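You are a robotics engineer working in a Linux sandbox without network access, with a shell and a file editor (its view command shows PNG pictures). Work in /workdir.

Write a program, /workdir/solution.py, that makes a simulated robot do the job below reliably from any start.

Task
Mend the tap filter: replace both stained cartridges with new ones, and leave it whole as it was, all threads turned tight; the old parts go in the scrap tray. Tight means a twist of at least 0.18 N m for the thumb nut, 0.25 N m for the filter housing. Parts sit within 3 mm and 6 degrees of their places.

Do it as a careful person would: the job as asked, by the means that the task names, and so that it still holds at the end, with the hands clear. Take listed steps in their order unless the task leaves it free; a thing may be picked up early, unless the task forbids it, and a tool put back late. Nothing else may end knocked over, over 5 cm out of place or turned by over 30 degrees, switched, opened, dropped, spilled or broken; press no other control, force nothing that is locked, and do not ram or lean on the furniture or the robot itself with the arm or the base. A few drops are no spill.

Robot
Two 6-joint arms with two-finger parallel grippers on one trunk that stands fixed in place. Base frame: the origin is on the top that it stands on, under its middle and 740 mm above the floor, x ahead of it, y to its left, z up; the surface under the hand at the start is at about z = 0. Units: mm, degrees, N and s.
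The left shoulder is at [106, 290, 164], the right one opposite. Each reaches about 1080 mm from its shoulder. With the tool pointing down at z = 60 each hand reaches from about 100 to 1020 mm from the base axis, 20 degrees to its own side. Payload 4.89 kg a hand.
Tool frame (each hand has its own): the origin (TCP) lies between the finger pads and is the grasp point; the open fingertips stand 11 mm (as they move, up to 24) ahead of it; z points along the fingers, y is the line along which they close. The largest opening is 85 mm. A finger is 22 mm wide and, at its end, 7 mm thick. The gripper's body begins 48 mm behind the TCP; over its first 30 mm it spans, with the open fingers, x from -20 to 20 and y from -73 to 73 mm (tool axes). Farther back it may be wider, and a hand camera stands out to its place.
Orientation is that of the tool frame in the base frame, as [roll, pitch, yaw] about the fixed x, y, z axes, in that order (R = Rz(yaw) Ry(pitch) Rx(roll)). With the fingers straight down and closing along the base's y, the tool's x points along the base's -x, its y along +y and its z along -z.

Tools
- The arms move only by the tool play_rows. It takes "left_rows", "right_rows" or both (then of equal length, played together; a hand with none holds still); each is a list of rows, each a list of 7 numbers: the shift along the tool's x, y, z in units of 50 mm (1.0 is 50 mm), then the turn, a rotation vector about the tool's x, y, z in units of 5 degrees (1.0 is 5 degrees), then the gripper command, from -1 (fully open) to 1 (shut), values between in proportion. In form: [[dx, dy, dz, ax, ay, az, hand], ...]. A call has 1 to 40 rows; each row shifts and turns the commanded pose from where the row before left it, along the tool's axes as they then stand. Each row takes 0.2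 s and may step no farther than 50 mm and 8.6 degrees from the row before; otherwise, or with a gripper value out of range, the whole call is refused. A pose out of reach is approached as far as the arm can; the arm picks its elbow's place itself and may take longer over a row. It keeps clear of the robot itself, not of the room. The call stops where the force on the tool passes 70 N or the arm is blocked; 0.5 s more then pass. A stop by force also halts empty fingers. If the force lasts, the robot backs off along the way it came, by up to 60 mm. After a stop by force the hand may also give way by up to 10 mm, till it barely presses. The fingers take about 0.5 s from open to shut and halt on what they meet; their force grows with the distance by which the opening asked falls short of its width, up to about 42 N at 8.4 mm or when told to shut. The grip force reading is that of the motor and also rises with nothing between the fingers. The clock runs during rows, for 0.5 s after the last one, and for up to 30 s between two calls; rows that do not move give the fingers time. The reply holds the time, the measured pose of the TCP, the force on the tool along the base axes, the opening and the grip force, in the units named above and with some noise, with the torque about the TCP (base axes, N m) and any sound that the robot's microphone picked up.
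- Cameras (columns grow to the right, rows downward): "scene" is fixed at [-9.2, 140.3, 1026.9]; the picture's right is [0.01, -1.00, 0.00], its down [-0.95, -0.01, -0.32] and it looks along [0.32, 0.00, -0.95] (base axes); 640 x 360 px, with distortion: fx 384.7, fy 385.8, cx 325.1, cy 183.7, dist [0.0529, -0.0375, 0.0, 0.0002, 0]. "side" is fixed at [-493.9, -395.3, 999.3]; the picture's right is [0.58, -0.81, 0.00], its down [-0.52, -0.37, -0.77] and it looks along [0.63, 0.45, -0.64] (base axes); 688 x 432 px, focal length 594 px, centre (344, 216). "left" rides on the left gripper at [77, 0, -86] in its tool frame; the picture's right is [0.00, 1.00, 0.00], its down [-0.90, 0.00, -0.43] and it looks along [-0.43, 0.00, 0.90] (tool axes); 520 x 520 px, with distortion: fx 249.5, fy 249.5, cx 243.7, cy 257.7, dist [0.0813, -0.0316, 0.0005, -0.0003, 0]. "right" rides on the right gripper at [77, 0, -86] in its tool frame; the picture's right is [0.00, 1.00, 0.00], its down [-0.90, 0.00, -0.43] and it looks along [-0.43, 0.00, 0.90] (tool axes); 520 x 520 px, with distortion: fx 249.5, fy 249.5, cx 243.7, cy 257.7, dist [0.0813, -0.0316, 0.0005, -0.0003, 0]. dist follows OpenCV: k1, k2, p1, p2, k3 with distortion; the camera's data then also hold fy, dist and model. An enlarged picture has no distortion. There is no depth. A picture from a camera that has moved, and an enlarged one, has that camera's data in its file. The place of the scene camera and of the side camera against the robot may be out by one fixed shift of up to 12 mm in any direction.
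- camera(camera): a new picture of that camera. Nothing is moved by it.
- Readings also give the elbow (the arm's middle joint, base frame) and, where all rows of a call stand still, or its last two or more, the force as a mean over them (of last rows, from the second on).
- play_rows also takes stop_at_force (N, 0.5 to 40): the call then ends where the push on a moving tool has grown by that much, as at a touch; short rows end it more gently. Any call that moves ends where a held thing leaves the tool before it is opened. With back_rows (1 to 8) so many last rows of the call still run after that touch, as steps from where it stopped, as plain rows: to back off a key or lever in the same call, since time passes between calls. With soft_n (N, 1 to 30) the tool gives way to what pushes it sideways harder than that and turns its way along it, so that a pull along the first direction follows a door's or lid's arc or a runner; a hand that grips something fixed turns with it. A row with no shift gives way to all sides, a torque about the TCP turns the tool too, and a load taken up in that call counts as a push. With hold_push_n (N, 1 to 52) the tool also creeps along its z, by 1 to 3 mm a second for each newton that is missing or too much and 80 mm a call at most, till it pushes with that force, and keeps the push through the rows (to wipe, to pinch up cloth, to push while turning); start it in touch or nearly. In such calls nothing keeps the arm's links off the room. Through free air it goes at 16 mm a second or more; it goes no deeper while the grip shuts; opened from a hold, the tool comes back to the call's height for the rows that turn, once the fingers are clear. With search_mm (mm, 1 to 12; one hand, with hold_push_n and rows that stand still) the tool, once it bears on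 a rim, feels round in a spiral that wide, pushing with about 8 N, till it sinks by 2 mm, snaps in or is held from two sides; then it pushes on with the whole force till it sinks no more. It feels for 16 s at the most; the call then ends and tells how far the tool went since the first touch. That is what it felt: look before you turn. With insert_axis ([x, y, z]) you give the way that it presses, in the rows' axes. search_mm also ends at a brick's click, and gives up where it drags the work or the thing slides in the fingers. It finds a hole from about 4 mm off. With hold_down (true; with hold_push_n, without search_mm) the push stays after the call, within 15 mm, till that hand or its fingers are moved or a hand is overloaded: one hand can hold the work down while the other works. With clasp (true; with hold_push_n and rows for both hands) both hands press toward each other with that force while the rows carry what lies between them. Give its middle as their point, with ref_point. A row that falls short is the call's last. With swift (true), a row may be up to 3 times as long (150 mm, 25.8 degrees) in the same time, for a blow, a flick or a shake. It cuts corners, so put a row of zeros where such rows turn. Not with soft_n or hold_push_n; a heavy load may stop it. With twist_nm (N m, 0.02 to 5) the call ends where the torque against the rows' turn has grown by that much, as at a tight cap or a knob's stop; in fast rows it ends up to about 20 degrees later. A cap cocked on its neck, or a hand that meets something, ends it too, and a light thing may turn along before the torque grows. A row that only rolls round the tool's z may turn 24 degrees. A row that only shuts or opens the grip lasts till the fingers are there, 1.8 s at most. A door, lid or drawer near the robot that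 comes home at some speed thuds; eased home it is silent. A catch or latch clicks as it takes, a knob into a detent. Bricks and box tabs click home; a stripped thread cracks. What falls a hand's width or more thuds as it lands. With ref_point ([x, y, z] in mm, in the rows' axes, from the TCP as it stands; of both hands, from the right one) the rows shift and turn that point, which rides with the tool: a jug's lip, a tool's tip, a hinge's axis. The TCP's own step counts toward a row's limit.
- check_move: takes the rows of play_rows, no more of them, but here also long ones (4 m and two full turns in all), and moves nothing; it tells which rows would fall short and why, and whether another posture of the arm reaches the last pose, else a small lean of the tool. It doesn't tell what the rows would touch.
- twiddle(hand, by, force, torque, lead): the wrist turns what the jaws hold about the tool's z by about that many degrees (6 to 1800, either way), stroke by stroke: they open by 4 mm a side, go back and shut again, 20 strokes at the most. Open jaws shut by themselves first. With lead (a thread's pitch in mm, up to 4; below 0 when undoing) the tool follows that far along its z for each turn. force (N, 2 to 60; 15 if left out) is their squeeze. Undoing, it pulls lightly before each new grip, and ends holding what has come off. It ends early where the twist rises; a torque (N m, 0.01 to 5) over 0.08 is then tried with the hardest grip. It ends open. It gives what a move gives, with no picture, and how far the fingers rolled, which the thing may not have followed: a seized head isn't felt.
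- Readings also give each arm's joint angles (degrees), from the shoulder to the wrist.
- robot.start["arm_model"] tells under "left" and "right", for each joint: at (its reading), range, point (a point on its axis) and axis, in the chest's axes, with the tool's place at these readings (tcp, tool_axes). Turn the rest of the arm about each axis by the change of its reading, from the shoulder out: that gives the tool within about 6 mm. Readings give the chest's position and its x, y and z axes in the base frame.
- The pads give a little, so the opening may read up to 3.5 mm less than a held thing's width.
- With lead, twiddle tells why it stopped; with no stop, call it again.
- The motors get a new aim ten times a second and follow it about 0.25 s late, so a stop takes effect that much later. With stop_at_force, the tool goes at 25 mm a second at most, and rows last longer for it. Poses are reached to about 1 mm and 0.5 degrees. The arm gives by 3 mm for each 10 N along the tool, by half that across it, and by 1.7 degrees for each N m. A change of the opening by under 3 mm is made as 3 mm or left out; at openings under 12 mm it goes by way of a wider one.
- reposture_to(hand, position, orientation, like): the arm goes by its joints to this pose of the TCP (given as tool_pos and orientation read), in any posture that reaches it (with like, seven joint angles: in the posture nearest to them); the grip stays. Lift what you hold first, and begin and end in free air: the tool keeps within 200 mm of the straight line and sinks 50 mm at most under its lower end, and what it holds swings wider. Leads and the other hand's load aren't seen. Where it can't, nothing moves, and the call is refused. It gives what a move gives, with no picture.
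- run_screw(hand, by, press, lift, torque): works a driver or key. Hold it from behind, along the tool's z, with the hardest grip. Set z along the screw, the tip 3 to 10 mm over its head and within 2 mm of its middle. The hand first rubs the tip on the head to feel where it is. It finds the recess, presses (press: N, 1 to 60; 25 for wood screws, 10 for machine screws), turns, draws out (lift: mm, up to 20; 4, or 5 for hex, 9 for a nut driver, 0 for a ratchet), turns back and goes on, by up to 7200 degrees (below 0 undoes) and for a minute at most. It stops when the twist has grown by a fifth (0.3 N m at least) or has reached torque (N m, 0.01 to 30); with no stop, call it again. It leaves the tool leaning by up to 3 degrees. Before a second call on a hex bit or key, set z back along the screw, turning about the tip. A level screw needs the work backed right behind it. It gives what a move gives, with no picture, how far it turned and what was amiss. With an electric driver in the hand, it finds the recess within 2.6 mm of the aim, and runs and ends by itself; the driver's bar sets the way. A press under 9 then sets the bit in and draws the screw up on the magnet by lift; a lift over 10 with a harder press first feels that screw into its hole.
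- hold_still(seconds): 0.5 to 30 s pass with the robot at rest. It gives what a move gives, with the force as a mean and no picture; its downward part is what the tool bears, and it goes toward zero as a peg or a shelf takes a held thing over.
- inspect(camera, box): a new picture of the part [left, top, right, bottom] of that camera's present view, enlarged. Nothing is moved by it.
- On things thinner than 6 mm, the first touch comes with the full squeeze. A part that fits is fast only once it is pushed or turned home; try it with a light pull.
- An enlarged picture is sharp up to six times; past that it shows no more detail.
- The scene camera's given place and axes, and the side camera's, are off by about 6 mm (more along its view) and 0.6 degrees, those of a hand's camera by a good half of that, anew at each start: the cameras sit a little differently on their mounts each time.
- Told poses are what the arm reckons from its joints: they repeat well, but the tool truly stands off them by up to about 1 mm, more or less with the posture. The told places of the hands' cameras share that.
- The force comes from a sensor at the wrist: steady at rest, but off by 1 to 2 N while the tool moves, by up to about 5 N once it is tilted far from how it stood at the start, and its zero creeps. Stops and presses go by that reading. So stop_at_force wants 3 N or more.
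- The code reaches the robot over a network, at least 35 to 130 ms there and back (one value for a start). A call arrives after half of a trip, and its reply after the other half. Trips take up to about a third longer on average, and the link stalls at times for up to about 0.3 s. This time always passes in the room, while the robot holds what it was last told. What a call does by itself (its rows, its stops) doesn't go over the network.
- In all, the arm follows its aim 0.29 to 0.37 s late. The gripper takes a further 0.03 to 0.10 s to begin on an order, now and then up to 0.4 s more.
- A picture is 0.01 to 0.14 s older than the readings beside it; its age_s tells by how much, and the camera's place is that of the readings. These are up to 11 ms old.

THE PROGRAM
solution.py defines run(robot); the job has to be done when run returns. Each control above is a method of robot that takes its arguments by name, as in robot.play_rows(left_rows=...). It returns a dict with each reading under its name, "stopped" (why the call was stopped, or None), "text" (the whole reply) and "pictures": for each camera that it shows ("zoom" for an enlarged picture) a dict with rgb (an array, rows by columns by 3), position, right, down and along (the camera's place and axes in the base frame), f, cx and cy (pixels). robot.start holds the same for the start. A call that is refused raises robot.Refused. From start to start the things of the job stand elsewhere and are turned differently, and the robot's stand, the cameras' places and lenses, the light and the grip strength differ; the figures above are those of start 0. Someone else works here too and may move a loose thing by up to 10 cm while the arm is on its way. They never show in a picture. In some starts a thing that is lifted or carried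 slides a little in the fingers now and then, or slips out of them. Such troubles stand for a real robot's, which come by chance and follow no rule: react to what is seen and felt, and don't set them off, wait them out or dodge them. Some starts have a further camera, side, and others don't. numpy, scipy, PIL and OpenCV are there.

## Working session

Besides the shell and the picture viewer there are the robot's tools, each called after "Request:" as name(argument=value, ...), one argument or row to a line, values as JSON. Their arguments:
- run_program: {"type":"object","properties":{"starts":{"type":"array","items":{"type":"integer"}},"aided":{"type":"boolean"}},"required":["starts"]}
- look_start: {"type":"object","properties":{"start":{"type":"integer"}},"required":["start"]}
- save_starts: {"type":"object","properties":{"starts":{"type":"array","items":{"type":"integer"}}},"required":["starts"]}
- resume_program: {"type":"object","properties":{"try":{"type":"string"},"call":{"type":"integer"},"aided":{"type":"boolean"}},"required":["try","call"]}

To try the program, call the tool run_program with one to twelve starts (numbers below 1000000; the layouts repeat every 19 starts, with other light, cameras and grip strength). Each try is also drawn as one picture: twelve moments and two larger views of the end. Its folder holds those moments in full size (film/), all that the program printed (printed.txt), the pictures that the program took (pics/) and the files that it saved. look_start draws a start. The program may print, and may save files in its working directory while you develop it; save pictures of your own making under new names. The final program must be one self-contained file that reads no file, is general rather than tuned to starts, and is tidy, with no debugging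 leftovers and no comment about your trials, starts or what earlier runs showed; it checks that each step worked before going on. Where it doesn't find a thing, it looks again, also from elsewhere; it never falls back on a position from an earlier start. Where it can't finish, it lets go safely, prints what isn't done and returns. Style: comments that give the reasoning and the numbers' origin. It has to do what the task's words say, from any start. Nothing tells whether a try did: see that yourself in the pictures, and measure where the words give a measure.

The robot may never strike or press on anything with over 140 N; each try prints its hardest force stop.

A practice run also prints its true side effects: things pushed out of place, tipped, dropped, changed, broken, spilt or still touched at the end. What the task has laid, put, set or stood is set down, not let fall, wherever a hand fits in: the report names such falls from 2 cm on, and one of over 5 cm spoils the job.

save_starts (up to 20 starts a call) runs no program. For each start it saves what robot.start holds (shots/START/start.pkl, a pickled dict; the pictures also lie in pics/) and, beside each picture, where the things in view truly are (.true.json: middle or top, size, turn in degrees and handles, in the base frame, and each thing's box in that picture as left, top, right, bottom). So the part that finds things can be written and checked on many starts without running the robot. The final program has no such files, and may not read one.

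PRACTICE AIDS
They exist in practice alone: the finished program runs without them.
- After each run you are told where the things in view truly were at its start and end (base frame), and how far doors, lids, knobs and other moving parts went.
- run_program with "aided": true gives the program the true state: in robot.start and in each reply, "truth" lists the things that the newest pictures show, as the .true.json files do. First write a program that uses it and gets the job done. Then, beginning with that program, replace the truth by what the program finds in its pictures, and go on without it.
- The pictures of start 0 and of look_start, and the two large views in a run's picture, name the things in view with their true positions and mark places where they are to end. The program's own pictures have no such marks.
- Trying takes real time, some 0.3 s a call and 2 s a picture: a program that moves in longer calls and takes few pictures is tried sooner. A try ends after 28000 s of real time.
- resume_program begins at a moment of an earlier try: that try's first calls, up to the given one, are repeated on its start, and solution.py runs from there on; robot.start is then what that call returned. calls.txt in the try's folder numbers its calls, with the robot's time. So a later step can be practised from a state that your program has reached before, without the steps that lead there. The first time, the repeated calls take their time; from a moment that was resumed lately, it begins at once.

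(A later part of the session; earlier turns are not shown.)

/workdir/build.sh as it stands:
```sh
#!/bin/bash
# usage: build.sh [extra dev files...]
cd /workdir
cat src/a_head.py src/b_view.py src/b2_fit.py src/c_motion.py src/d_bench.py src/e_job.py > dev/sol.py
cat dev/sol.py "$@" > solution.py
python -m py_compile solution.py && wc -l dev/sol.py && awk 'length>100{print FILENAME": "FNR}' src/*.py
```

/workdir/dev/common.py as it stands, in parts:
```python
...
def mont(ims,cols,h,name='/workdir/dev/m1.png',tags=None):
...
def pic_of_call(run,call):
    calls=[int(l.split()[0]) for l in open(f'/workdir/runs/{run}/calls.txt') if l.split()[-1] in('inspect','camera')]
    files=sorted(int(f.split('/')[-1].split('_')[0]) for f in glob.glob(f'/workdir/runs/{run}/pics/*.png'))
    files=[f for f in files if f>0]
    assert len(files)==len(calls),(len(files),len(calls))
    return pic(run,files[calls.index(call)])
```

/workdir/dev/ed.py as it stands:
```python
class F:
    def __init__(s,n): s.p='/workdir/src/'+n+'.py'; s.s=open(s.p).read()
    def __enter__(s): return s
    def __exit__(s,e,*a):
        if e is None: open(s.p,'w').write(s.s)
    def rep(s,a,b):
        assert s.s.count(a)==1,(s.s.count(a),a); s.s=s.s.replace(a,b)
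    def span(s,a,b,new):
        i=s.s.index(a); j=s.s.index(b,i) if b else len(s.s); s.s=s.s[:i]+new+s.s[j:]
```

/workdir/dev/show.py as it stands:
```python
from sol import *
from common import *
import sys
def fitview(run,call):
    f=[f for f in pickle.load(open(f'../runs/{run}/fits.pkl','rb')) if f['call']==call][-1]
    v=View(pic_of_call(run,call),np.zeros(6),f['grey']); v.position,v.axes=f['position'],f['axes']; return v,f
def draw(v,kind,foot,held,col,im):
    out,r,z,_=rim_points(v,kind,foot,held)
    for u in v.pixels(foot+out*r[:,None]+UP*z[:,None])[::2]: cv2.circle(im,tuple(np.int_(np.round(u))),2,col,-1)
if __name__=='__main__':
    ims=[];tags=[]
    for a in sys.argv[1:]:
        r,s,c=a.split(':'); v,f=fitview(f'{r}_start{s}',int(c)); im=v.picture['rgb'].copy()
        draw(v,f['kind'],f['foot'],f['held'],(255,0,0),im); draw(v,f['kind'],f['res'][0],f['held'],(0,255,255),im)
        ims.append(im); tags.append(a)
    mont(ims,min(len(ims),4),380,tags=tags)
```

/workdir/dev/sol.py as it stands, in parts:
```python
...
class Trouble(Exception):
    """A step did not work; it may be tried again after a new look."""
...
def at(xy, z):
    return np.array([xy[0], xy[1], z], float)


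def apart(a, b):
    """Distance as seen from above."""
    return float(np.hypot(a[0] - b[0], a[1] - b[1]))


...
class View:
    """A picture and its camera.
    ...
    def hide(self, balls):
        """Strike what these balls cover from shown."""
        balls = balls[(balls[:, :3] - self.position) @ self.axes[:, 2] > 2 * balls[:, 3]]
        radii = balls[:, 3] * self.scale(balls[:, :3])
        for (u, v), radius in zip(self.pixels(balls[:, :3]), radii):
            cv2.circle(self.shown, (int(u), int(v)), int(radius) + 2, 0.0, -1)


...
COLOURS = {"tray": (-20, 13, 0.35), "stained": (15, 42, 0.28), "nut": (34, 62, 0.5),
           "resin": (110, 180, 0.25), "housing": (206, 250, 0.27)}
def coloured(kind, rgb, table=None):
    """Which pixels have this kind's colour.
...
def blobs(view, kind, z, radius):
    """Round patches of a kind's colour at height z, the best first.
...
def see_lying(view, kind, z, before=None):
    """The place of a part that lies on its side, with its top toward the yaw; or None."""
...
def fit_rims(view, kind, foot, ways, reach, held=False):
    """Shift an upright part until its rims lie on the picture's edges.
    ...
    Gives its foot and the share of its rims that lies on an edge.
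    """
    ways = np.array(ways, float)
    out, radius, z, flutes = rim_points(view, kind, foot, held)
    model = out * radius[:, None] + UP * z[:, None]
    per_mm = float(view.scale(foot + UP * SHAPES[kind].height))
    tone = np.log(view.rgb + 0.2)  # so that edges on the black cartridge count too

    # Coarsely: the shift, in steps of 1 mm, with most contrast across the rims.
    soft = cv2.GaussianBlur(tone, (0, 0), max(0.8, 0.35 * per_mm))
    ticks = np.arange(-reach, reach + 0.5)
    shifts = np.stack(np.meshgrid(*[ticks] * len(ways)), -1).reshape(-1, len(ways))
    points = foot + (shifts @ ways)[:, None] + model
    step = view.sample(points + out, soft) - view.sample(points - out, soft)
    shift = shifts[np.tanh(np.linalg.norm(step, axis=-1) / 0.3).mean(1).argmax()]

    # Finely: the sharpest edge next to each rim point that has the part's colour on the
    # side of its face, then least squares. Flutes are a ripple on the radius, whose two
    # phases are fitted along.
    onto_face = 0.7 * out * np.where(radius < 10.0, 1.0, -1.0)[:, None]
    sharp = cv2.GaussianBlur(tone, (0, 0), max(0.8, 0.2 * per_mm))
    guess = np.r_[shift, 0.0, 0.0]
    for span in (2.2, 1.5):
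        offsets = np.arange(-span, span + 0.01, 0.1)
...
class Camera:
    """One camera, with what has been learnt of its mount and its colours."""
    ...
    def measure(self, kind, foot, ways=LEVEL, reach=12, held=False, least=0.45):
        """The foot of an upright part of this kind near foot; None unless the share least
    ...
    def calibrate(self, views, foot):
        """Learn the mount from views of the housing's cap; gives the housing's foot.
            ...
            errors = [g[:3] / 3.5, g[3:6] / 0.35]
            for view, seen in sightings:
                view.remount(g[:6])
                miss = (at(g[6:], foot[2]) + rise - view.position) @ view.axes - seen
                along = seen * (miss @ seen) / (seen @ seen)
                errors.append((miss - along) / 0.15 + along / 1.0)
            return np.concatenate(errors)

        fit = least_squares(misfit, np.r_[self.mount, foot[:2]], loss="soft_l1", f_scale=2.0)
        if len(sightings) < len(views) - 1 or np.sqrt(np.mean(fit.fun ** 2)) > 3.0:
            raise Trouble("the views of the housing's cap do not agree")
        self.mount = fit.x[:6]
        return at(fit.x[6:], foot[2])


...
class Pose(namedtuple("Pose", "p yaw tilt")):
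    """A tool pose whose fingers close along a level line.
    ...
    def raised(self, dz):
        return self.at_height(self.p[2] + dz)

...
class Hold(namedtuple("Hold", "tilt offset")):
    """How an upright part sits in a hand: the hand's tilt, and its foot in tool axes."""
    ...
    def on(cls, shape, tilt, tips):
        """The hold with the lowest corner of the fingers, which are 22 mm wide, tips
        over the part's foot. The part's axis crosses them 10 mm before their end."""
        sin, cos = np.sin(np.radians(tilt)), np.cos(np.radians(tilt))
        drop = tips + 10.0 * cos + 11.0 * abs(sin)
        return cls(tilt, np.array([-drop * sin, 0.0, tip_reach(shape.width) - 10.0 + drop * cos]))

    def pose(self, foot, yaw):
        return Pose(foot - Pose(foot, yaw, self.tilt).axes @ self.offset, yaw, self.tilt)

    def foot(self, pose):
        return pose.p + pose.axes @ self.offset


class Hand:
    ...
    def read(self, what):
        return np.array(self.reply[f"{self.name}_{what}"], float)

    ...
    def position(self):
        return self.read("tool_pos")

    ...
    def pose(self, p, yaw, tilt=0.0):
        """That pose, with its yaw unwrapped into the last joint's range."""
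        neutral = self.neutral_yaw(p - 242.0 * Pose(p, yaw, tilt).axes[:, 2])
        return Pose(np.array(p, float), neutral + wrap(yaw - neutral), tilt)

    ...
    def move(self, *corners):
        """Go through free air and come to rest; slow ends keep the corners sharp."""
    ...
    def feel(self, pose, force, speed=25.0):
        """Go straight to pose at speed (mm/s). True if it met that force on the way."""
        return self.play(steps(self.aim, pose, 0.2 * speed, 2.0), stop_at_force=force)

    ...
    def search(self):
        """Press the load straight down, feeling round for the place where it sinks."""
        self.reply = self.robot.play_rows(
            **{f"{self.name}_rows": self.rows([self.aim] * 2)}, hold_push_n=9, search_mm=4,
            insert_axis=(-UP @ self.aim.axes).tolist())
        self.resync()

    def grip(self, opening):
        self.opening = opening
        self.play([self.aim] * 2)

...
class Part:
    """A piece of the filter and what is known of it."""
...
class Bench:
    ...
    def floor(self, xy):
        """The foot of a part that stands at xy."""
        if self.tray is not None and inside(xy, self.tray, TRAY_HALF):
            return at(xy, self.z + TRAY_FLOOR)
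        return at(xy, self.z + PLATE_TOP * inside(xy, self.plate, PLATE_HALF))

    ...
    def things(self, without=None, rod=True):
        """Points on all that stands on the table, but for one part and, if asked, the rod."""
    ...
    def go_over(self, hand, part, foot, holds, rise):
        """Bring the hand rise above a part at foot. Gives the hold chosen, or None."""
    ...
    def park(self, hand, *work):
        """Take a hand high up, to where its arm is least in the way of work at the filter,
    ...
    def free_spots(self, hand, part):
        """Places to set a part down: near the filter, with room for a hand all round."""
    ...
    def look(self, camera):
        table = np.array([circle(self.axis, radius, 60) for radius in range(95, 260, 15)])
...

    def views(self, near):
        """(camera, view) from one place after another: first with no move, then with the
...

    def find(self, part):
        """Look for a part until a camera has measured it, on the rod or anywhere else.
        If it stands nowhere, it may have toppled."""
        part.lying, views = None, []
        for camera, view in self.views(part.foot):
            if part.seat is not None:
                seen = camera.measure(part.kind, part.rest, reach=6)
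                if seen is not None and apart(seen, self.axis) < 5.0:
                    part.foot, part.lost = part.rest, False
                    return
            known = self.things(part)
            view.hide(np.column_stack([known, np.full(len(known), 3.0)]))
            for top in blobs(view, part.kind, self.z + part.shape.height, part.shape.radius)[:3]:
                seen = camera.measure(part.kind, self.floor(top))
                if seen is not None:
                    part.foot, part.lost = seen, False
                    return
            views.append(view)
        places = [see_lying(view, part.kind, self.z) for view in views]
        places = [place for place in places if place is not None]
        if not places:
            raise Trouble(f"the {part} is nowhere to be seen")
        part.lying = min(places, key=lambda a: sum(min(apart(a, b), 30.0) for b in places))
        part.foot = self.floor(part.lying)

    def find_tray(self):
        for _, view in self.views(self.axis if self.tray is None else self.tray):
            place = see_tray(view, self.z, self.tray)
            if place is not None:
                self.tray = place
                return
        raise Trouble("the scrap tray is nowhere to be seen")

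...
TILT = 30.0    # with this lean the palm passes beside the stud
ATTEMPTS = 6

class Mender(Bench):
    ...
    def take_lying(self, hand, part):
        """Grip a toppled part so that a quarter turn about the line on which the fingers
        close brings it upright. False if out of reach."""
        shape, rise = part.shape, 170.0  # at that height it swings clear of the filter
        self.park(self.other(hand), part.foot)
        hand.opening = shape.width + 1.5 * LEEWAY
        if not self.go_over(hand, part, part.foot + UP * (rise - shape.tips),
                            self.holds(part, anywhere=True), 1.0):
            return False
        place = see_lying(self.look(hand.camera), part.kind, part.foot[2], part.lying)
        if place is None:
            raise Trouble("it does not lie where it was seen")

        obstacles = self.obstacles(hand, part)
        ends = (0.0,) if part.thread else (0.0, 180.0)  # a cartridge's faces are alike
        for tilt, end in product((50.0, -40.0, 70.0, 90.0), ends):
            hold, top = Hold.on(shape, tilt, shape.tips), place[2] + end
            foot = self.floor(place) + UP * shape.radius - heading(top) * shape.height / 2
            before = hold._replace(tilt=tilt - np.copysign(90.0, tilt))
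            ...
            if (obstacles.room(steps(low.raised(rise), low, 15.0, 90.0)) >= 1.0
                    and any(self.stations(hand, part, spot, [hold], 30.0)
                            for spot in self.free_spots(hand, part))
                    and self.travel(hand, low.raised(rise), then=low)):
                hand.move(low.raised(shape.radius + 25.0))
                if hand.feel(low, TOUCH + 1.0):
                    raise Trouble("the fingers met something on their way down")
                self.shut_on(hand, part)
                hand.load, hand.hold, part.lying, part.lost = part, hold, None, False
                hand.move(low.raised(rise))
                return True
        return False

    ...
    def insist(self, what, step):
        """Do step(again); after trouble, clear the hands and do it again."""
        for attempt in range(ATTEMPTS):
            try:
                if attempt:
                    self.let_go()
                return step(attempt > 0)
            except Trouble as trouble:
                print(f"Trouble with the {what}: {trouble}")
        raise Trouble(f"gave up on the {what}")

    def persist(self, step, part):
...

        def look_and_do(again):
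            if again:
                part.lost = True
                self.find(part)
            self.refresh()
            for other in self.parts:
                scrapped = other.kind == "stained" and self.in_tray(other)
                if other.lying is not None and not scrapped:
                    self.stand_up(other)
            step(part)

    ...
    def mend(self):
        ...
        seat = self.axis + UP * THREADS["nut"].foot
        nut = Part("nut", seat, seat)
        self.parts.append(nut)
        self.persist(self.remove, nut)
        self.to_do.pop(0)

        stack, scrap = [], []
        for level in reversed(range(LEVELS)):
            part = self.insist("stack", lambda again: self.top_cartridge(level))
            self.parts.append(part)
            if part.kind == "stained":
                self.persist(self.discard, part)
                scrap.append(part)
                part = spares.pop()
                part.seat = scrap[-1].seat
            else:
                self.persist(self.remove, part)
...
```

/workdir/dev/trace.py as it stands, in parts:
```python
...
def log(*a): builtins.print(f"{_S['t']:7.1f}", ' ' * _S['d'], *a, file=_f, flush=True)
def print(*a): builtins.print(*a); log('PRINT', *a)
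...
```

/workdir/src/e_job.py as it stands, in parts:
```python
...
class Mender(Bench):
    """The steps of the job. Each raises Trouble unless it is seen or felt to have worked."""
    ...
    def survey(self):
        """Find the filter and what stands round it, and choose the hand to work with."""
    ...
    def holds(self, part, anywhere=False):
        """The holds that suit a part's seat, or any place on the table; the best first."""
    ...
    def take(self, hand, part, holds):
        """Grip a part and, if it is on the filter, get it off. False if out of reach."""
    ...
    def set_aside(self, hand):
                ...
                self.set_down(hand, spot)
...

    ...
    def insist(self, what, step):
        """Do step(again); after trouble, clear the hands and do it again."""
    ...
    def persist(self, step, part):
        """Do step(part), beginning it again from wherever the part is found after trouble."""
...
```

```bash
cd /workdir/dev && python - <<'E'
from ed import F
with F('e_job') as f:
    f.rep("if hand.position[2] < z + 3.5:  # a thread may bite a turn higher up","if hand.position[2] < z + 3.0:  # on the stud's end, the nut is 4.5 mm too high")
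E
cat > x_topple.py <<'E'


def _mend(self):
    housing = self.insist("survey", lambda again: self.survey())
    spares = []
    for _ in range(2):
        spares.append(Part("new", self.axis)); self.find(spares[-1]); self.parts.append(spares[-1])
    self.persist(self.remove, housing)
    hand = self.worker
    for part in (housing, spares[0]):
        sh = part.shape
        if not self.take(hand, part, [Hold.on(sh, 50.0, sh.tips)]):
            print('cannot take', part); continue
        hand.move(hand.aim.raised(120))
        h = hand.hold._replace(tilt=-40.0)
        ax = Pose(np.zeros(3), 0.0, -40.0).axes
        hl = Hold(-40.0, h.offset + ax.T @ np.array([sh.height / 2, 0, -sh.radius]))
        for spot in self.free_spots(hand, part):
            if self.go_over(hand, part, spot, [hl], 140.0):
                low = hl.pose(spot, hand.aim.yaw); hand.move(low.raised(10)); hand.feel(low.raised(-5), 4, 6.)
                hand.load = None; hand.grip(85.0); hand.move(hand.aim.raised(120)); break
        print('laid', part, spot, hand.aim.yaw)
        self.park(hand); self.park(self.helper)
        def chk(p):
            if self.take(hand, p, self.holds(p, anywhere=True)): self.set_aside(hand)
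        self.persist(chk, part)
        print('now', part, part.foot)
Mender.mend = _mend
E
cd .. && ./build.sh dev/trace.py dev/x_topple.py
```

```text
1636 dev/sol.py
```

Request:
run_program(
  starts=[1,7,9,12],
  aided=true,
)

```text
start 1: the program ran to its end; ended at 586 s after 638 calls; force stops 0; side effects: none; picture: runs/018_start1/film.png
truly, at the start (base frame, mm): bowl seal middle [314.0, 100.0, 37.0], turned -98.0 degrees; sediment cartridge middle [111.0, -89.0, 8.0], turned 46.0 degrees; carbon cartridge middle [314.0, 100.0, 75.0], turned -98.0 degrees; sediment cartridge middle [219.0, 170.0, 8.0], turned 42.0 degrees; resin cartridge middle [314.0, 100.0, 109.0], turned -98.0 degrees; filter housing middle [314.0, 100.0, 91.0], turned -98.0 degrees; stained cartridge middle [314.0, 100.0, 58.0], turned -98.0 degrees; stained cartridge middle [314.0, 100.0, 92.0], turned -98.0 degrees; scrap top [292.0, -127.0, 3.0], turned -95.0 degrees; leaflet middle [594.0, -5.0, 132.0], turned -108.0 degrees; scrap tray middle [292.0, -127.0, 13.0], turned -95.0 degrees
truly, at the end (base frame, mm): bowl seal middle [314.0, 100.0, 37.0], turned -98.0 degrees; sediment cartridge middle [111.0, -89.0, 8.0], turned 46.0 degrees; carbon cartridge middle [314.0, 100.0, 75.0], turned -98.0 degrees; sediment cartridge middle [219.0, 170.0, 8.0], turned 42.0 degrees; resin cartridge middle [314.0, 100.0, 109.0], turned -98.0 degrees; thumb nut middle [314.0, 100.0, 125.0], turned -98.0 degrees; filter housing middle [426.0, 234.0, 28.0], turned -5.0 degrees; stained cartridge middle [314.0, 100.0, 58.0], turned -98.0 degrees; stained cartridge middle [314.0, 100.0, 92.0], turned -98.0 degrees; scrap top [292.0, -127.0, 3.0], turned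 -95.0 degrees; leaflet middle [594.0, -5.0, 132.0], turned -108.0 degrees; scrap tray middle [292.0, -127.0, 13.0], turned -95.0 degrees
laid housing [424.5 233.8  -0.5] 265.6669248689648
Trouble with the housing: it is not where it was last seen
Trouble with the housing: it is not where it was last seen
Trouble with the housing: it is not where it was last seen
Trouble with the housing: it is not where it was last seen
Trouble with the housing: it is not where it was last seen
Trouble with the housing: it is not where it was last seen
Stopped: gave up on the housing. Not done: open the filter; take the stained cartridges out; stack the cartridges; tighten the nut; tighten the housing; see the old cartridges lie in the tray.

start 7: the program ran to its end; ended at 943 s after 952 calls; force stops 0; side effects: none; picture: runs/018_start7/film.png
truly, at the start (base frame, mm): bowl seal middle [321.0, 85.0, 36.0], turned -99.0 degrees; sediment cartridge middle [91.0, 59.0, 6.0], turned 8.0 degrees; carbon cartridge middle [321.0, 85.0, 73.0], turned -99.0 degrees; sediment cartridge middle [212.0, 162.0, 6.0], turned -87.0 degrees; resin cartridge middle [321.0, 85.0, 107.0], turned -99.0 degrees; filter housing middle [321.0, 85.0, 90.0], turned -99.0 degrees; stained cartridge middle [321.0, 85.0, 56.0], turned -99.0 degrees; stained cartridge middle [321.0, 85.0, 90.0], turned -99.0 degrees; scrap top [343.0, -107.0, 2.0], turned -77.0 degrees; leaflet middle [645.0, 116.0, 130.0], turned -115.0 degrees; scrap tray middle [343.0, -107.0, 12.0], turned -77.0 degrees
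truly, at the end (base frame, mm): bowl seal middle [321.0, 85.0, 36.0], turned -99.0 degrees; sediment cartridge middle [217.0, 83.0, 18.0], turned 13.0 degrees; carbon cartridge middle [321.0, 85.0, 73.0], turned -99.0 degrees; sediment cartridge middle [212.0, 162.0, 6.0], turned -87.0 degrees; resin cartridge middle [321.0, 85.0, 107.0], turned -99.0 degrees; thumb nut middle [321.0, 85.0, 123.0], turned -99.0 degrees; filter housing middle [166.0, -133.0, 50.0], turned 78.0 degrees; stained cartridge middle [321.0, 85.0, 56.0], turned -99.0 degrees; stained cartridge middle [321.0, 85.0, 90.0], turned -99.0 degrees; scrap top [343.0, -107.0, 2.0], turned -77.0 degrees; scrap tray middle [343.0, -107.0, 12.0], turned -77.0 degrees; leaflet middle [645.0, 116.0, 130.0], turned -115.0 degrees
laid housing [ 166.1 -132.7   -2.4] 314.0495043888577
now housing [ 165.8 -132.9   -2.4]
laid new cartridge [192.8  75.9  -2.4] 283.6766950465653
Trouble with the new cartridge: it does not lie where it was seen
Trouble with the new cartridge: it does not lie where it was seen
Trouble with the new cartridge: it does not lie where it was seen
Trouble with the new cartridge: it does not lie where it was seen
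Trouble with the new cartridge: it does not lie where it was seen
Trouble with the new cartridge: it does not lie where it was seen
Stopped: gave up on the new cartridge. Not done: open the filter; take the stained cartridges out; stack the cartridges; tighten the nut; tighten the housing; see the old cartridges lie in the tray.

start 9: the program ran to its end; ended at 239 s after 206 calls; force stops 0; side effects: none; picture: runs/018_start9/film.png
truly, at the start (base frame, mm): bowl seal middle [350.0, 158.0, 37.0], turned -90.0 degrees; sediment cartridge middle [176.0, -105.0, 7.0], turned 156.0 degrees; carbon cartridge middle [350.0, 158.0, 74.0], turned -90.0 degrees; sediment cartridge middle [216.0, 116.0, 7.0], turned -136.0 degrees; resin cartridge middle [350.0, 158.0, 108.0], turned -90.0 degrees; filter housing middle [350.0, 158.0, 91.0], turned -90.0 degrees; stained cartridge middle [350.0, 158.0, 57.0], turned -90.0 degrees; stained cartridge middle [350.0, 158.0, 91.0], turned -90.0 degrees; scrap top [396.0, -63.0, 3.0], turned 153.0 degrees; leaflet middle [671.0, 219.0, 131.0], turned -83.0 degrees; scrap tray middle [396.0, -63.0, 13.0], turned 153.0 degrees
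truly, at the end (base frame, mm): bowl seal middle [350.0, 158.0, 37.0], turned -90.0 degrees; sediment cartridge middle [176.0, -105.0, 7.0], turned 156.0 degrees; carbon cartridge middle [350.0, 158.0, 74.0], turned -90.0 degrees; sediment cartridge middle [216.0, 116.0, 7.0], turned -136.0 degrees; resin cartridge middle [350.0, 158.0, 108.0], turned -90.0 degrees; thumb nut middle [350.0, 158.0, 124.0], turned -90.0 degrees; filter housing middle [474.0, 84.0, 27.0], turned 36.0 degrees; stained cartridge middle [350.0, 158.0, 57.0], turned -90.0 degrees; stained cartridge middle [350.0, 158.0, 91.0], turned -90.0 degrees; scrap top [396.0, -63.0, 3.0], turned 153.0 degrees; leaflet middle [671.0, 219.0, 131.0], turned -83.0 degrees; scrap tray middle [396.0, -63.0, 13.0], turned 153.0 degrees
laid housing [470.   80.   -2.1] 306.4136966400375
Trouble with the housing: it is not where it was last seen
Trouble with the housing: it is not where it was last seen
Trouble with the housing: it is not where it was last seen
Trouble with the housing: it is not where it was last seen
Trouble with the housing: it is not where it was last seen
Trouble with the housing: it is not where it was last seen
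Stopped: gave up on the housing. Not done: open the filter; take the stained cartridges out; stack the cartridges; tighten the nut; tighten the housing; see the old cartridges lie in the tray.

start 12: the program ran to its end; ended at 345 s after 277 calls; force stops 0; side effects: none; picture: runs/018_start12/film.png
truly, at the start (base frame, mm): bowl seal middle [252.0, 172.0, 33.0], turned -76.0 degrees; sediment cartridge middle [145.0, 112.0, 3.0], turned 50.0 degrees; carbon cartridge middle [252.0, 172.0, 70.0], turned -76.0 degrees; sediment cartridge middle [317.0, 52.0, 3.0], turned -19.0 degrees; resin cartridge middle [252.0, 172.0, 104.0], turned -76.0 degrees; filter housing middle [252.0, 172.0, 87.0], turned -76.0 degrees; stained cartridge middle [252.0, 172.0, 53.0], turned -76.0 degrees; stained cartridge middle [252.0, 172.0, 87.0], turned -76.0 degrees; scrap top [158.0, -130.0, -1.0], turned 150.0 degrees; leaflet middle [525.0, 361.0, 127.0], turned -89.0 degrees; scrap tray middle [158.0, -130.0, 9.0], turned 150.0 degrees
truly, at the end (base frame, mm): bowl seal middle [252.0, 172.0, 33.0], turned -76.0 degrees; sediment cartridge middle [145.0, 112.0, 3.0], turned 50.0 degrees; carbon cartridge middle [252.0, 172.0, 70.0], turned -76.0 degrees; sediment cartridge middle [317.0, 52.0, 3.0], turned -19.0 degrees; resin cartridge middle [252.0, 172.0, 104.0], turned -76.0 degrees; thumb nut middle [252.0, 172.0, 120.0], turned -76.0 degrees; filter housing middle [454.0, 18.0, 23.0], turned 94.0 degrees; stained cartridge middle [252.0, 172.0, 53.0], turned -76.0 degrees; stained cartridge middle [252.0, 172.0, 87.0], turned -76.0 degrees; scrap top [158.0, -130.0, -1.0], turned 150.0 degrees; leaflet middle [525.0, 361.0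, 127.0], turned -89.0 degrees; scrap tray middle [158.0, -130.0, 9.0], turned 150.0 degrees
Trouble with the survey: the views of the housing's cap do not agree
Trouble with the survey: the views of the housing's cap do not agree
laid housing [453.7  17.3  -5.4] 364.61163705961303
Trouble with the housing: it is not where it was last seen
Trouble with the housing: it is not where it was last seen
Trouble with the housing: it is not where it was last seen
Trouble with the housing: it is not where it was last seen
Trouble with the housing: it is not where it was last seen
Trouble with the housing: it is not where it was last seen
Stopped: gave up on the housing. Not done: open the filter; take the stained cartridges out; stack the cartridges; tighten the nut; tighten the housing; see the old cartridges lie in the tray.
```

```bash
cd /workdir/dev && for s in 1 9 12; do echo == $s; sed -n '/laid housing/,$p' ../runs/018_start$s/out.txt | grep -E "measure .* housing.*-> \[" | sed -E 's/ +/ /g' | cut -c1-150 | head -4; done; grep -E "calibrate|PRINT|measure" ../runs/018_start12/out.txt | head -9 | sed -E 's/ +/ /g' | cut -c1-170; python - <<'E'
import pickle,numpy as np
np.set_printoptions(precision=1,suppress=True)
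F=pickle.load(open('../runs/018_start12/fits.pkl','rb'))
print([(f['res'][0].round(1).tolist(),round(f['res'][1],2)) for f in F if len(f['ways'])==3][:21])
E
sed -n '/laid new/,$p' ../runs/018_start7/out.txt | grep -A3 -m1 stand_up | cut -c1-150; grep -n camera ../runs/018_start7/calls.txt | tail -3
```

```text
== 1
 166.9 measure right housing [422.5 125. -0.5] -> [420.9 128.8 -0.5] d=[-1.6 3.8 0. ] q=0.48 face=0.92 ways=2 held=False call=114 
 230.6 measure right housing [412.5 227.5 -0.5] -> [415.7 227.9 -0.5] d=[3.2 0.4 0. ] q=0.50 face=0.52 ways=2 held=False call=189 
 268.1 measure right housing [407.5 150. -0.5] -> [411.6 148.3 -0.5] d=[ 4.1 -1.7 0. ] q=0.48 face=0.52 ways=2 held=False call=243 
 313.8 measure right housing [410. 150. -0.5] -> [412.7 147.8 -0.5] d=[ 2.7 -2.2 0. ] q=0.48 face=0.52 ways=2 held=False call=305 
== 9
 174.6 measure side housing [467.5 115. -2.1] -> [465.4 111.9 -2.1] d=[-2.1 -3.1 0. ] q=0.67 face=0.85 ways=2 held=False call=122 
 188.0 measure side housing [465. 115. -2.1] -> [465.5 112. -2.1] d=[ 0.5 -3. 0. ] q=0.65 face=0.83 ways=2 held=False call=137 
 197.9 measure side housing [467.5 115. -2.1] -> [465.5 112. -2.1] d=[-2. -3. 0.] q=0.65 face=0.85 ways=2 held=False call=152 
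 208.4 measure side housing [467.5 115. -2.1] -> [465.4 111.9 -2.1] d=[-2.1 -3.1 0. ] q=0.72 face=0.85 ways=2 held=False call=168 
== 12
 297.7 measure scene housing [445. 17.5 -5.4] -> [440.4 19.6 -5.4] d=[-4.6 2.1 0. ] q=0.63 face=0.98 ways=2 held=False call=216 
 306.9 measure scene housing [445. 17.5 -5.4] -> [440.4 19.6 -5.4] d=[-4.6 2.1 0. ] q=0.65 face=0.96 ways=2 held=False call=229 
 317.0 measure scene housing [445. 17.5 -5.4] -> [440.4 19.7 -5.4] d=[-4.6 2.2 0. ] q=0.67 face=0.92 ways=2 held=False call=243 
 325.7 measure scene housing [445. 17.5 -5.4] -> [440.4 19.7 -5.4] d=[-4.6 2.2 0. ] q=0.68 face=0.94 ways=2 held=False call=256 
 9.5 measure scene housing [257.5 175. 40. ] -> [259.8 175. 40. ] d=[2.3 0. 0. ] q=0.98 face=1.00 ways=2 held=False call=11 
 17.8 measure right housing [259.8 175. 40. ] -> [250. 170.2 40. ] d=[-9.8 -4.9 0. ] q=0.54 face=1.00 ways=2 held=False call=16 
 58.0 PRINT Trouble with the survey: the views of the housing's cap do not agree
 69.6 measure scene housing [257.5 175. 40. ] -> [259.8 175.1 40. ] d=[2.3 0.1 0. ] q=1.00 face=1.00 ways=2 held=False call=62 
 76.4 measure right housing [259.8 175.1 40. ] -> [250.2 170.3 40. ] d=[-9.6 -4.8 0. ] q=0.56 face=1.00 ways=2 held=False call=66 
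 114.4 PRINT Trouble with the survey: the views of the housing's cap do not agree
 126.1 measure scene housing [257.5 175. 40. ] -> [259.8 175.2 40. ] d=[2.3 0.2 0. ] q=1.00 face=1.00 ways=2 held=False call=110 
 132.9 measure right housing [259.8 175.2 40. ] -> [250.2 170.2 40. ] d=[-9.6 -5. 0. ] q=0.55 face=1.00 ways=2 held=False call=114 
 169.9 calibrate right [,,] [250.2 170.2 34.6] -> [251.9 171.9 34.6] d=[ 0.3 -0.4 -1.1] q=0.99 face=1.00 ways=3 held=False call=146 
[([251.3, 169.4, 33.2], 0.99), ([254.1, 171.2, 33.5], 0.97), ([252.5, 174.7, 33.5], 1.0), ([242.6, 170.5, 23.6], 0.79), ([245.8, 174.6, 23.6], 0.88), ([254.1, 172.9, 33.6], 1.0), ([251.9, 169.1, 33.4], 0.99), ([251.7, 169.4, 33.4], 1.0), ([253.6, 171.2, 33.2], 0.95), ([252.4, 174.5, 33.3], 1.0), ([242.5, 170.6, 23.8], 0.8), ([246.0, 174.6, 23.8], 0.82), ([254.2, 173.0, 33.7], 1.0), ([251.8, 169.0, 33.4], 1.0), ([251.6, 169.5, 33.3], 1.0), ([254.0, 171.1, 33.1], 0.96), ([252.7, 174.5, 33.5], 1.0), ([246.0, 171.0, 27.9], 0.75), ([245.9, 174.5, 23.5], 0.88), ([254.4, 173.0, 33.5], 1.0), ([251.9, 169.1, 33.5], 0.99)]
  446.2  stand_up  new cartridge
  456.8   travel  right ([216.9  82.7 190.8] y195 t0) -> True  
  456.8  PRINT Trouble with the new cartridge: it does not lie where it was seen
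  456.8  let_go 
942:942 928.7 s camera
945:945 932.4 s camera
949:949 939.3 s camera
```

```bash
cd /workdir/dev && cat > t29.py <<'E'
from show import *
run='018_start12'
F=[f for f in pickle.load(open(f'../runs/{run}/fits.pkl','rb')) if len(f['ways'])==3][:7]
calls=[int(l.split()[0]) for l in open(f'../runs/{run}/calls.txt') if l.split()[-1]=='inspect'][2:9]
ims=[]
for i in (3,4):
    f=F[i]; v=View(pic_of_call(run,calls[i]),np.zeros(6),f['grey']); im=v.picture['rgb'].copy(); draw(v,'housing',f['res'][0],False,(255,0,0),im); ims.append(im)
p=pic_of_call('018_start7',949); ims.append(p['rgb'])
v,f=fitview('018_start12',216); im=v.picture['rgb'].copy(); draw(v,'housing',f['res'][0],False,(255,0,0),im); ims.append(im)
mont(ims,4,400)
E
python t29.py
```

```text
(no output)
```

View /workdir/dev/m1.png

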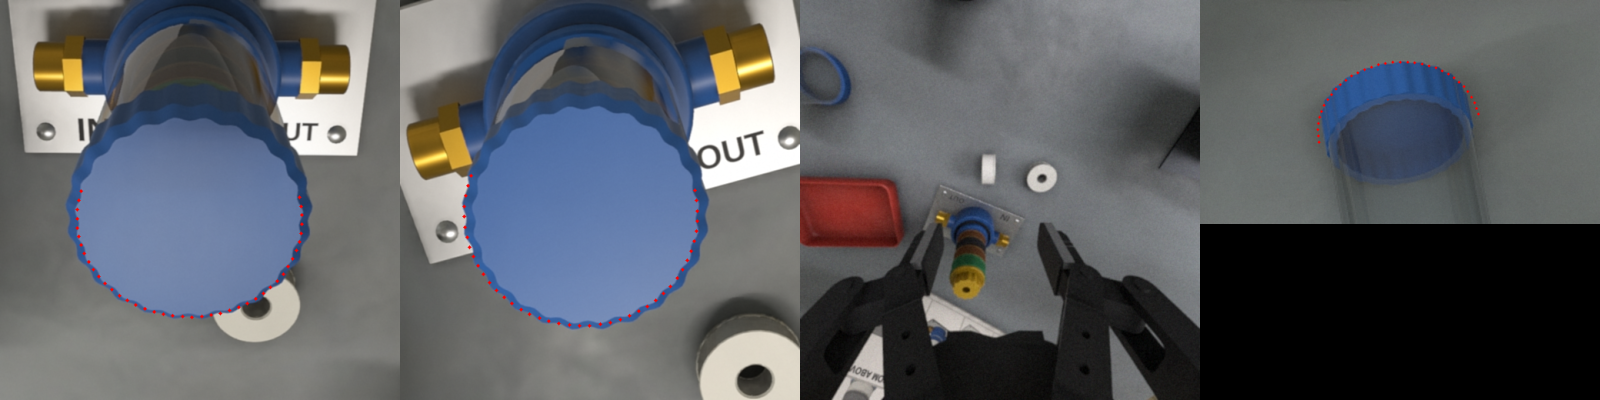

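```bash
cd /workdir/dev && cp sol.py sol_old.py && python - <<'E'
from ed import F
with F('d_bench') as f:
    f.span('    def find(self, part):','    def find_tray','''    def without_known(self, view, part):
        """The view with all things of the map hidden, but for that part."""
        known = self.things(part)
        view.hide(np.column_stack([known, np.full(len(known), 3.0)]))
        return view

    def find(self, part, thorough=False):
        """Look for a part until a camera has measured it, on the rod or anywhere else.

        One view alone can take a toppled part for a standing one. So a thorough search,
        like one that finds it standing nowhere, takes what most views agree on.
        """
        part.lying, views, sightings = None, [], []
        for camera, view in self.views(part.foot):
            if part.seat is not None:
                seen = camera.measure(part.kind, part.rest, reach=6)
                if seen is not None and apart(seen, self.axis) < 5.0:
                    part.foot, part.lost = part.rest, False
                    return
            views.append(self.without_known(view, part))
            for top in blobs(view, part.kind, self.z + part.shape.height, part.shape.radius)[:3]:
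                seen = camera.measure(part.kind, self.floor(top))
                if seen is not None and not thorough:
                    part.foot, part.lost = seen, False
                    return
                sightings.append((seen, False))
        sightings += [(see_lying(view, part.kind, self.z), True) for view in views]
        sightings = [(place, lies) for place, lies in sightings if place is not None]
        if not sightings:
            raise Trouble(f"the {part} is nowhere to be seen")
        # An outline fits more easily than rims do, so it counts for half.
        place, lies = max(sightings, key=lambda a: (0.5 if a[1] else 1.0) * sum(
            max(25.0 - apart(a[0], b[0]), 0.0) for b in sightings if a[1] == b[1]))
        part.foot, part.lying, part.lost = self.floor(place), place if lies else None, False

''')
with F('e_job') as f:
    f.rep('''        place = see_lying(self.look(hand.camera), part.kind, part.foot[2], part.lying)
''','''        view = self.without_known(self.look(hand.camera), part)
        place = see_lying(view, part.kind, part.foot[2], part.lying)
''')
    f.rep('hand.load, hand.hold, part.lying, part.lost = part, hold, None, False','hand.load, hand.hold, part.lying = part, hold, None')
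    f.rep('ATTEMPTS = 6','ATTEMPTS = 8')
    f.rep('"""Do step(again); after trouble','"""Do step(attempt); after trouble')
    f.rep('return step(attempt > 0)','return step(attempt)')
    f.rep('''        def look_and_do(again):
            if again:
                part.lost = True
                self.find(part)
''','''        def look_and_do(attempt):
            if attempt:
                part.lost = True
                self.find(part, thorough=attempt % 2 == 0)
''')
    f.rep('lambda again: self.survey()','lambda _: self.survey()'); f.rep('lambda again: self.top','lambda _: self.top')
with F('b2_fit') as f:
    f.rep('''    # Coarsely: the shift, in steps of 1 mm, with most contrast across the rims.
    soft = cv2.GaussianBlur(tone, (0, 0), max(0.8, 0.35 * per_mm))
''','''    # Coarsely: the shift, in steps of 1 mm, with most contrast across the rims. Where
    # the part's colour ends counts more than an edge between its sheen and its shade.
    soft = cv2.GaussianBlur(np.dstack([tone, coloured(kind, view.rgb)]), (0, 0),
                            max(0.8, 0.35 * per_mm))
''')
    f.rep('''    shift = shifts[np.tanh(np.linalg.norm(step, axis=-1) / 0.3).mean(1).argmax()]
''','''    contrast = np.tanh(np.linalg.norm(step[..., :3], axis=-1) / 0.3)
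    shift = shifts[(contrast + (kind in COLOURS) * np.abs(step[..., 3])).mean(1).argmax()]
''')
    f.span('''        fit = least_squares(misfit, np.r_[self.mount''','''

# -----''' if 0 else None,'''        while len(sightings) >= 4:  # a view that misses by over five times that is left out
            fit = least_squares(misfit, np.r_[self.mount, foot[:2]], loss="soft_l1", f_scale=2.0)
            misses = np.linalg.norm(fit.fun[6:].reshape(-1, 3), axis=1)
            if misses.max() < 5.0:
                self.mount = fit.x[:6]
                return at(fit.x[6:], foot[2])
            sightings.pop(misses.argmax())
        raise Trouble("the views of the housing's cap do not agree")


''')
E
cd .. && ./build.sh dev/trace.py dev/x_topple.py && cd dev && cat > t30.py <<'E'
import sol,sol_old,re
from show import *
np.set_printoptions(precision=1,suppress=True,linewidth=200)
def job(d):
    run=d.split('/')[-1]
    try: A=pickle.load(open(d+'/fits.pkl','rb'))
    except: return ''
    I=[i for i,f in enumerate(A) if len(f['ways'])==3][:7]
    if not I: return ''
    calls=[int(l.split()[0]) for l in open(d+'/calls.txt') if l.split()[-1]=='inspect' and int(l.split()[0])<=A[I[0]]['call']][-7:]
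    out=run
    for m in (sol_old,sol):
        vs=[m.View(pic_of_call(run,c),np.zeros(6),A[i]['grey']) for c,i in zip(calls,I)]
        c=m.Camera.__new__(m.Camera); c.mount=np.zeros(6); ls=m.least_squares; L=[]
        def spy(fn,x,**k):
            r=ls(fn,x,**k)
            if len(x)==8: L.append(np.linalg.norm(r.fun[6:].reshape(-1,3),axis=1).max().round(1).item())
            return r
        m.least_squares=spy
        try: r=c.calibrate(vs,A[I[0]-1]['foot'])
        except m.Trouble: r=np.zeros(3)
        m.least_squares=ls
        out+=f' | {r[:2]} {c.mount[:3]} {L}'
    return out
from multiprocessing import Pool
with Pool(2) as p:
    for r in p.imap(job,sorted(glob.glob('../runs/01[678]_*'))): print(r)
E
python t30.py
```

```text
1653 dev/sol.py
016_start19 | [218.6 101.6] [ 1.8  3.  -3.3] [4.0] | [218.6 101.6] [ 1.8  3.  -3.3] [3.9]
016_start20 | [313.4 100.4] [ 0.8 -3.8 -3.1] [4.0] | [313.4 100.4] [ 0.8 -3.8 -3.1] [4.0]

016_start22 | [286.1 161. ] [-2.1  1.5 -9.6] [1.2] | [286.1 161. ] [-2.1  1.5 -9.6] [1.3]
016_start23 | [283.9 240.4] [-0.3 -3.2 -5. ] [3.0] | [283.9 240.4] [-0.4 -3.2 -5. ] [3.1]
016_start24 | [273.7 110.1] [ 0.7 -1.  -8.7] [2.1] | [273.7 110.1] [ 0.7 -1.1 -8.6] [2.3]
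016_start26 | [321.5  84.7] [ 0.4 -2.4 -2. ] [3.6] | [321.5  84.7] [ 0.4 -2.4 -2. ] [3.6]
016_start27 | [316.3  43.7] [ 1.1  2.2 13.4] [3.5] | [316.3  43.7] [ 1.1  2.2 13.4] [3.4]
016_start28 | [349.  157.5] [-1.8 -0.1  1.1] [2.4] | [349.  157.5] [-1.8 -0.1  1.1] [2.3]
016_start29 | [243.  116.4] [2.2 1.2 1.9] [13.0] | [243.1 116.3] [2.1 1.7 2.3] [7.4, 1.5]
016_start34 | [295.  204.5] [ 2.7  3.6 -1. ] [1.9] | [295.  204.5] [ 2.7  3.6 -1. ] [1.9]
016_start6 | [271.3 163.2] [-3.2  3.1 -5.2] [4.9] | [271.3 163.2] [-3.2  3.1 -5.1] [4.9]
017_start130 | [211.8  95.4] [-3.2 -1.3  2.5] [0.9] | [211.8  95.4] [-3.2 -1.3  2.5] [0.8]
017_start131 | [277.1 170.7] [-0.1  4.7  7.7] [1.1] | [277.1 170.7] [-0.1  4.7  7.7] [1.1]
017_start132 | [258.9  99.2] [ 0.5 -2.6  0.6] [5.0] | [258.7  99.1] [ 0.5 -2.1  0.4] [5.0, 2.8]
017_start133 | [219.  102.4] [ 1.1 -2.7  1. ] [5.4] | [218.9 102.3] [ 1.2 -2.3  0.9] [5.4, 2.6]
017_start134 | [313.8  99.9] [-2.1 -2.7 -3.7] [4.1] | [313.8  99.9] [-2.1 -2.7 -3.7] [4.1]
017_start135 | [225.5 140.6] [ 2.4 -1.8  6.6] [1.6] | [225.5 140.6] [ 2.4 -1.8  6.6] [1.6]
017_start136 | [286. 161.] [-0.7  0.3  3.4] [0.8] | [286. 161.] [-0.7  0.3  3.4] [0.8]
017_start137 | [283.2 240.9] [-2.   2.3  2.3] [2.9] | [283.2 240.9] [-2.   2.3  2.4] [2.9]
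017_start138 | [274.3 110.1] [ 1.2  2.8 -5.9] [1.5] | [274.3 110.1] [ 1.2  2.9 -5.9] [1.6]
017_start19 | [218.7 101.6] [ 1.9  3.5 -3.7] [3.4] | [218.7 101.6] [ 1.9  3.5 -3.7] [3.5]
017_start20 | [313.3 100.4] [ 0.5 -3.5 -3. ] [2.1] | [313.3 100.4] [ 0.5 -3.5 -3.1] [2.1]
017_start21 | [225.5 140.7] [ 4.2 -0.9 -3.9] [8.1] | [225.5 140.6] [ 3.9 -0.5 -3.6] [8.0, 1.3]
018_start1 | [313.5 100.8] [ 2.1 -1.5  1.5] [2.9] | [313.5 100.8] [ 2.1 -1.5  1.5] [2.9]
018_start12 | [0. 0.] [0. 0. 0.] [12.9] | [251.9 171.9] [ 1.  -1.4 -2.1] [13.0, 11.0, 1.7]
018_start7 | [321.2  85.3] [-2.2  1.  -3.2] [3.7] | [321.2  85.3] [-2.2  1.  -3.2] [3.8]
018_start9 | [349.7 158. ] [ 1.2 -0.  -4.4] [1.1] | [349.7 158. ] [ 1.2 -0.  -4.4] [1.1]
```

```bash
cd /workdir/dev && python - <<'E'
from ed import F
with F('b2_fit') as f:
    f.span('    # Coarsely: the shift','    ticks = np','''    # Coarsely: the shift, in steps of 1 mm, with most contrast across the rims.
    soft = cv2.GaussianBlur(tone, (0, 0), max(0.8, 0.35 * per_mm))
''')
    f.span('    contrast = np.tanh','\n    # Finely','''    shift = shifts[np.tanh(np.linalg.norm(step, axis=-1) / 0.3).mean(1).argmax()]
''')
    f.rep('''    tone = np.log(view.rgb + 0.2)  # so that edges on the black cartridge count too
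''','''    tone = np.log(view.rgb + 0.2)  # so that edges on the black cartridge count too
    if kind == "housing":  # its one rim is where the blue ends, not where a sheen does
        tone -= 0.85 * tone.mean(-1, keepdims=True)
''')
E
cd .. && ./build.sh dev/trace.py dev/x_topple.py && cd dev && python t30.py | cut -d'|' -f1,3 | sed -E 's/\| \[[^]]*\] \[[^]]*\] \[[^]]*\]( \|)/\1/'
```

```text
1652 dev/sol.py
016_start19 | [218.5 101.6] [ 1.8  2.8 -3.5] [3.1]
016_start20 | [313.3 100.5] [ 0.7 -3.5 -3.3] [4.5]

016_start22 | [286.  161.1] [-2.2  1.7 -9.8] [1.1]
016_start23 | [283.8 240.4] [-0.2 -2.8 -5.2] [3.6]
016_start24 | [273.7 110.2] [ 0.8 -0.9 -8.9] [1.4]
016_start26 | [321.5  84.7] [ 0.4 -2.5 -2.2] [3.0]
016_start27 | [316.3  43.8] [ 1.   2.3 13.3] [2.5]
016_start28 | [349.  157.5] [-1.9 -0.4  1. ] [2.2]
016_start29 | [243.1 116.3] [2.1 1.7 2.2] [1.3]
016_start34 | [295.  204.5] [ 2.7  3.4 -1.2] [2.2]
016_start6 | [271.2 163.2] [-3.2  3.2 -5.3] [3.8]
017_start130 | [211.8  95.5] [-3.2 -1.4  2.4] [0.8]
017_start131 | [277.1 170.8] [-0.1  4.9  7.5] [2.1]
017_start132 | [258.8  99.2] [ 0.5 -2.3  0.3] [2.6]
017_start133 | [218.9 102.4] [ 1.2 -2.2  0.8] [1.9]
017_start134 | [313.7 100. ] [-2.  -2.6 -3.9] [2.8]
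017_start135 | [225.4 140.5] [ 2.2 -1.3  6.7] [1.5]
017_start136 | [285.9 161.1] [-0.7  0.7  3.3] [1.4]
017_start137 | [283.1 240.9] [-2.   2.   2.2] [3.1]
017_start138 | [274.3 110.1] [ 1.2  2.7 -6.1] [1.1]
017_start19 | [218.6 101.6] [ 1.9  3.4 -3.8] [2.9]
017_start20 | [313.2 100.5] [ 0.5 -3.3 -3.2] [2.0]
017_start21 | [225.5 140.6] [ 3.9 -0.1 -3.6] [3.4]
018_start1 | [313.5 100.9] [ 2.2 -1.4  1.4] [1.7]
018_start12 | [251.9 171.9] [ 1.  -1.2 -2.2] [2.6]
018_start7 | [321.2  85.4] [-2.2  0.9 -3.3] [3.0]
018_start9 | [349.7 158. ] [ 1.2 -0.2 -4.5] [1.2]
```

```bash
cd /workdir/dev && cat > t31.py <<'E'
import sol,sol_old,re
from show import *
def job(d):
    run=d.split('/')[-1]; out=[]
    try: L=open(d+'/out.txt').read().split('\n')
    except: return out
    for l in L:
        m=re.search(r'measure (\w+) housing.*-> (\[|None).*face=([\d.]+).*held=(\w+) call=(\d+)',l)
        if m and float(m[3])>0.5:
            v,f=fitview(run,int(m[5])); r=sol.fit_rims(v,'housing',f['foot'],f['ways'],f['reach'],f['held'])
            out.append((m[1]+m[4][0]+('ghost' if run[:3]=='018' and f['foot'][2]<20 and f['res'][1]<0.75 or run in('016_start19','016_start20') and float(l.split()[0])>630 else ''),f['res'][1],r[1],np.linalg.norm(r[0]-f['res'][0])))
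    return out
from multiprocessing import Pool
with Pool(2) as p: R=sum(p.map(job,sorted(glob.glob('../runs/01[678]_*'))),[])
for k in sorted({r[0] for r in R}):
    a=np.array([r[1:] for r in R if r[0]==k]); print(k,len(a),*[np.percentile(a[:,i],[0,10,50,90,100]).round(2) for i in range(3)])
E
python t31.py
```

```text
rightF 133 [0.38 0.58 0.97 1.   1.  ] [0.32 0.57 0.98 1.   1.  ] [0.000e+00 1.000e-02 8.000e-02 4.910e+00 1.018e+01]
rightFghost 25 [0.34 0.37 0.45 0.56 0.75] [0.23 0.28 0.36 0.55 1.  ] [0.02 0.08 0.93 3.69 5.82]
rightT 46 [0.78 0.83 0.9  0.98 1.  ] [0.75 0.81 0.89 0.98 1.  ] [0.   0.02 0.08 0.17 0.26]
sceneF 29 [0.83 0.85 0.99 1.   1.  ] [0.76 0.81 0.99 1.   1.  ] [0.   0.01 0.02 0.05 0.11]
sceneFghost 7 [0.3  0.33 0.65 0.67 0.68] [0.35 0.35 0.64 0.65 0.65] [0.01 0.01 0.03 2.48 2.51]
sideFghost 14 [0.31 0.32 0.36 0.67 0.72] [0.26 0.26 0.28 0.64 0.65] [0.01 0.02 5.2  5.6  5.7 ]
```

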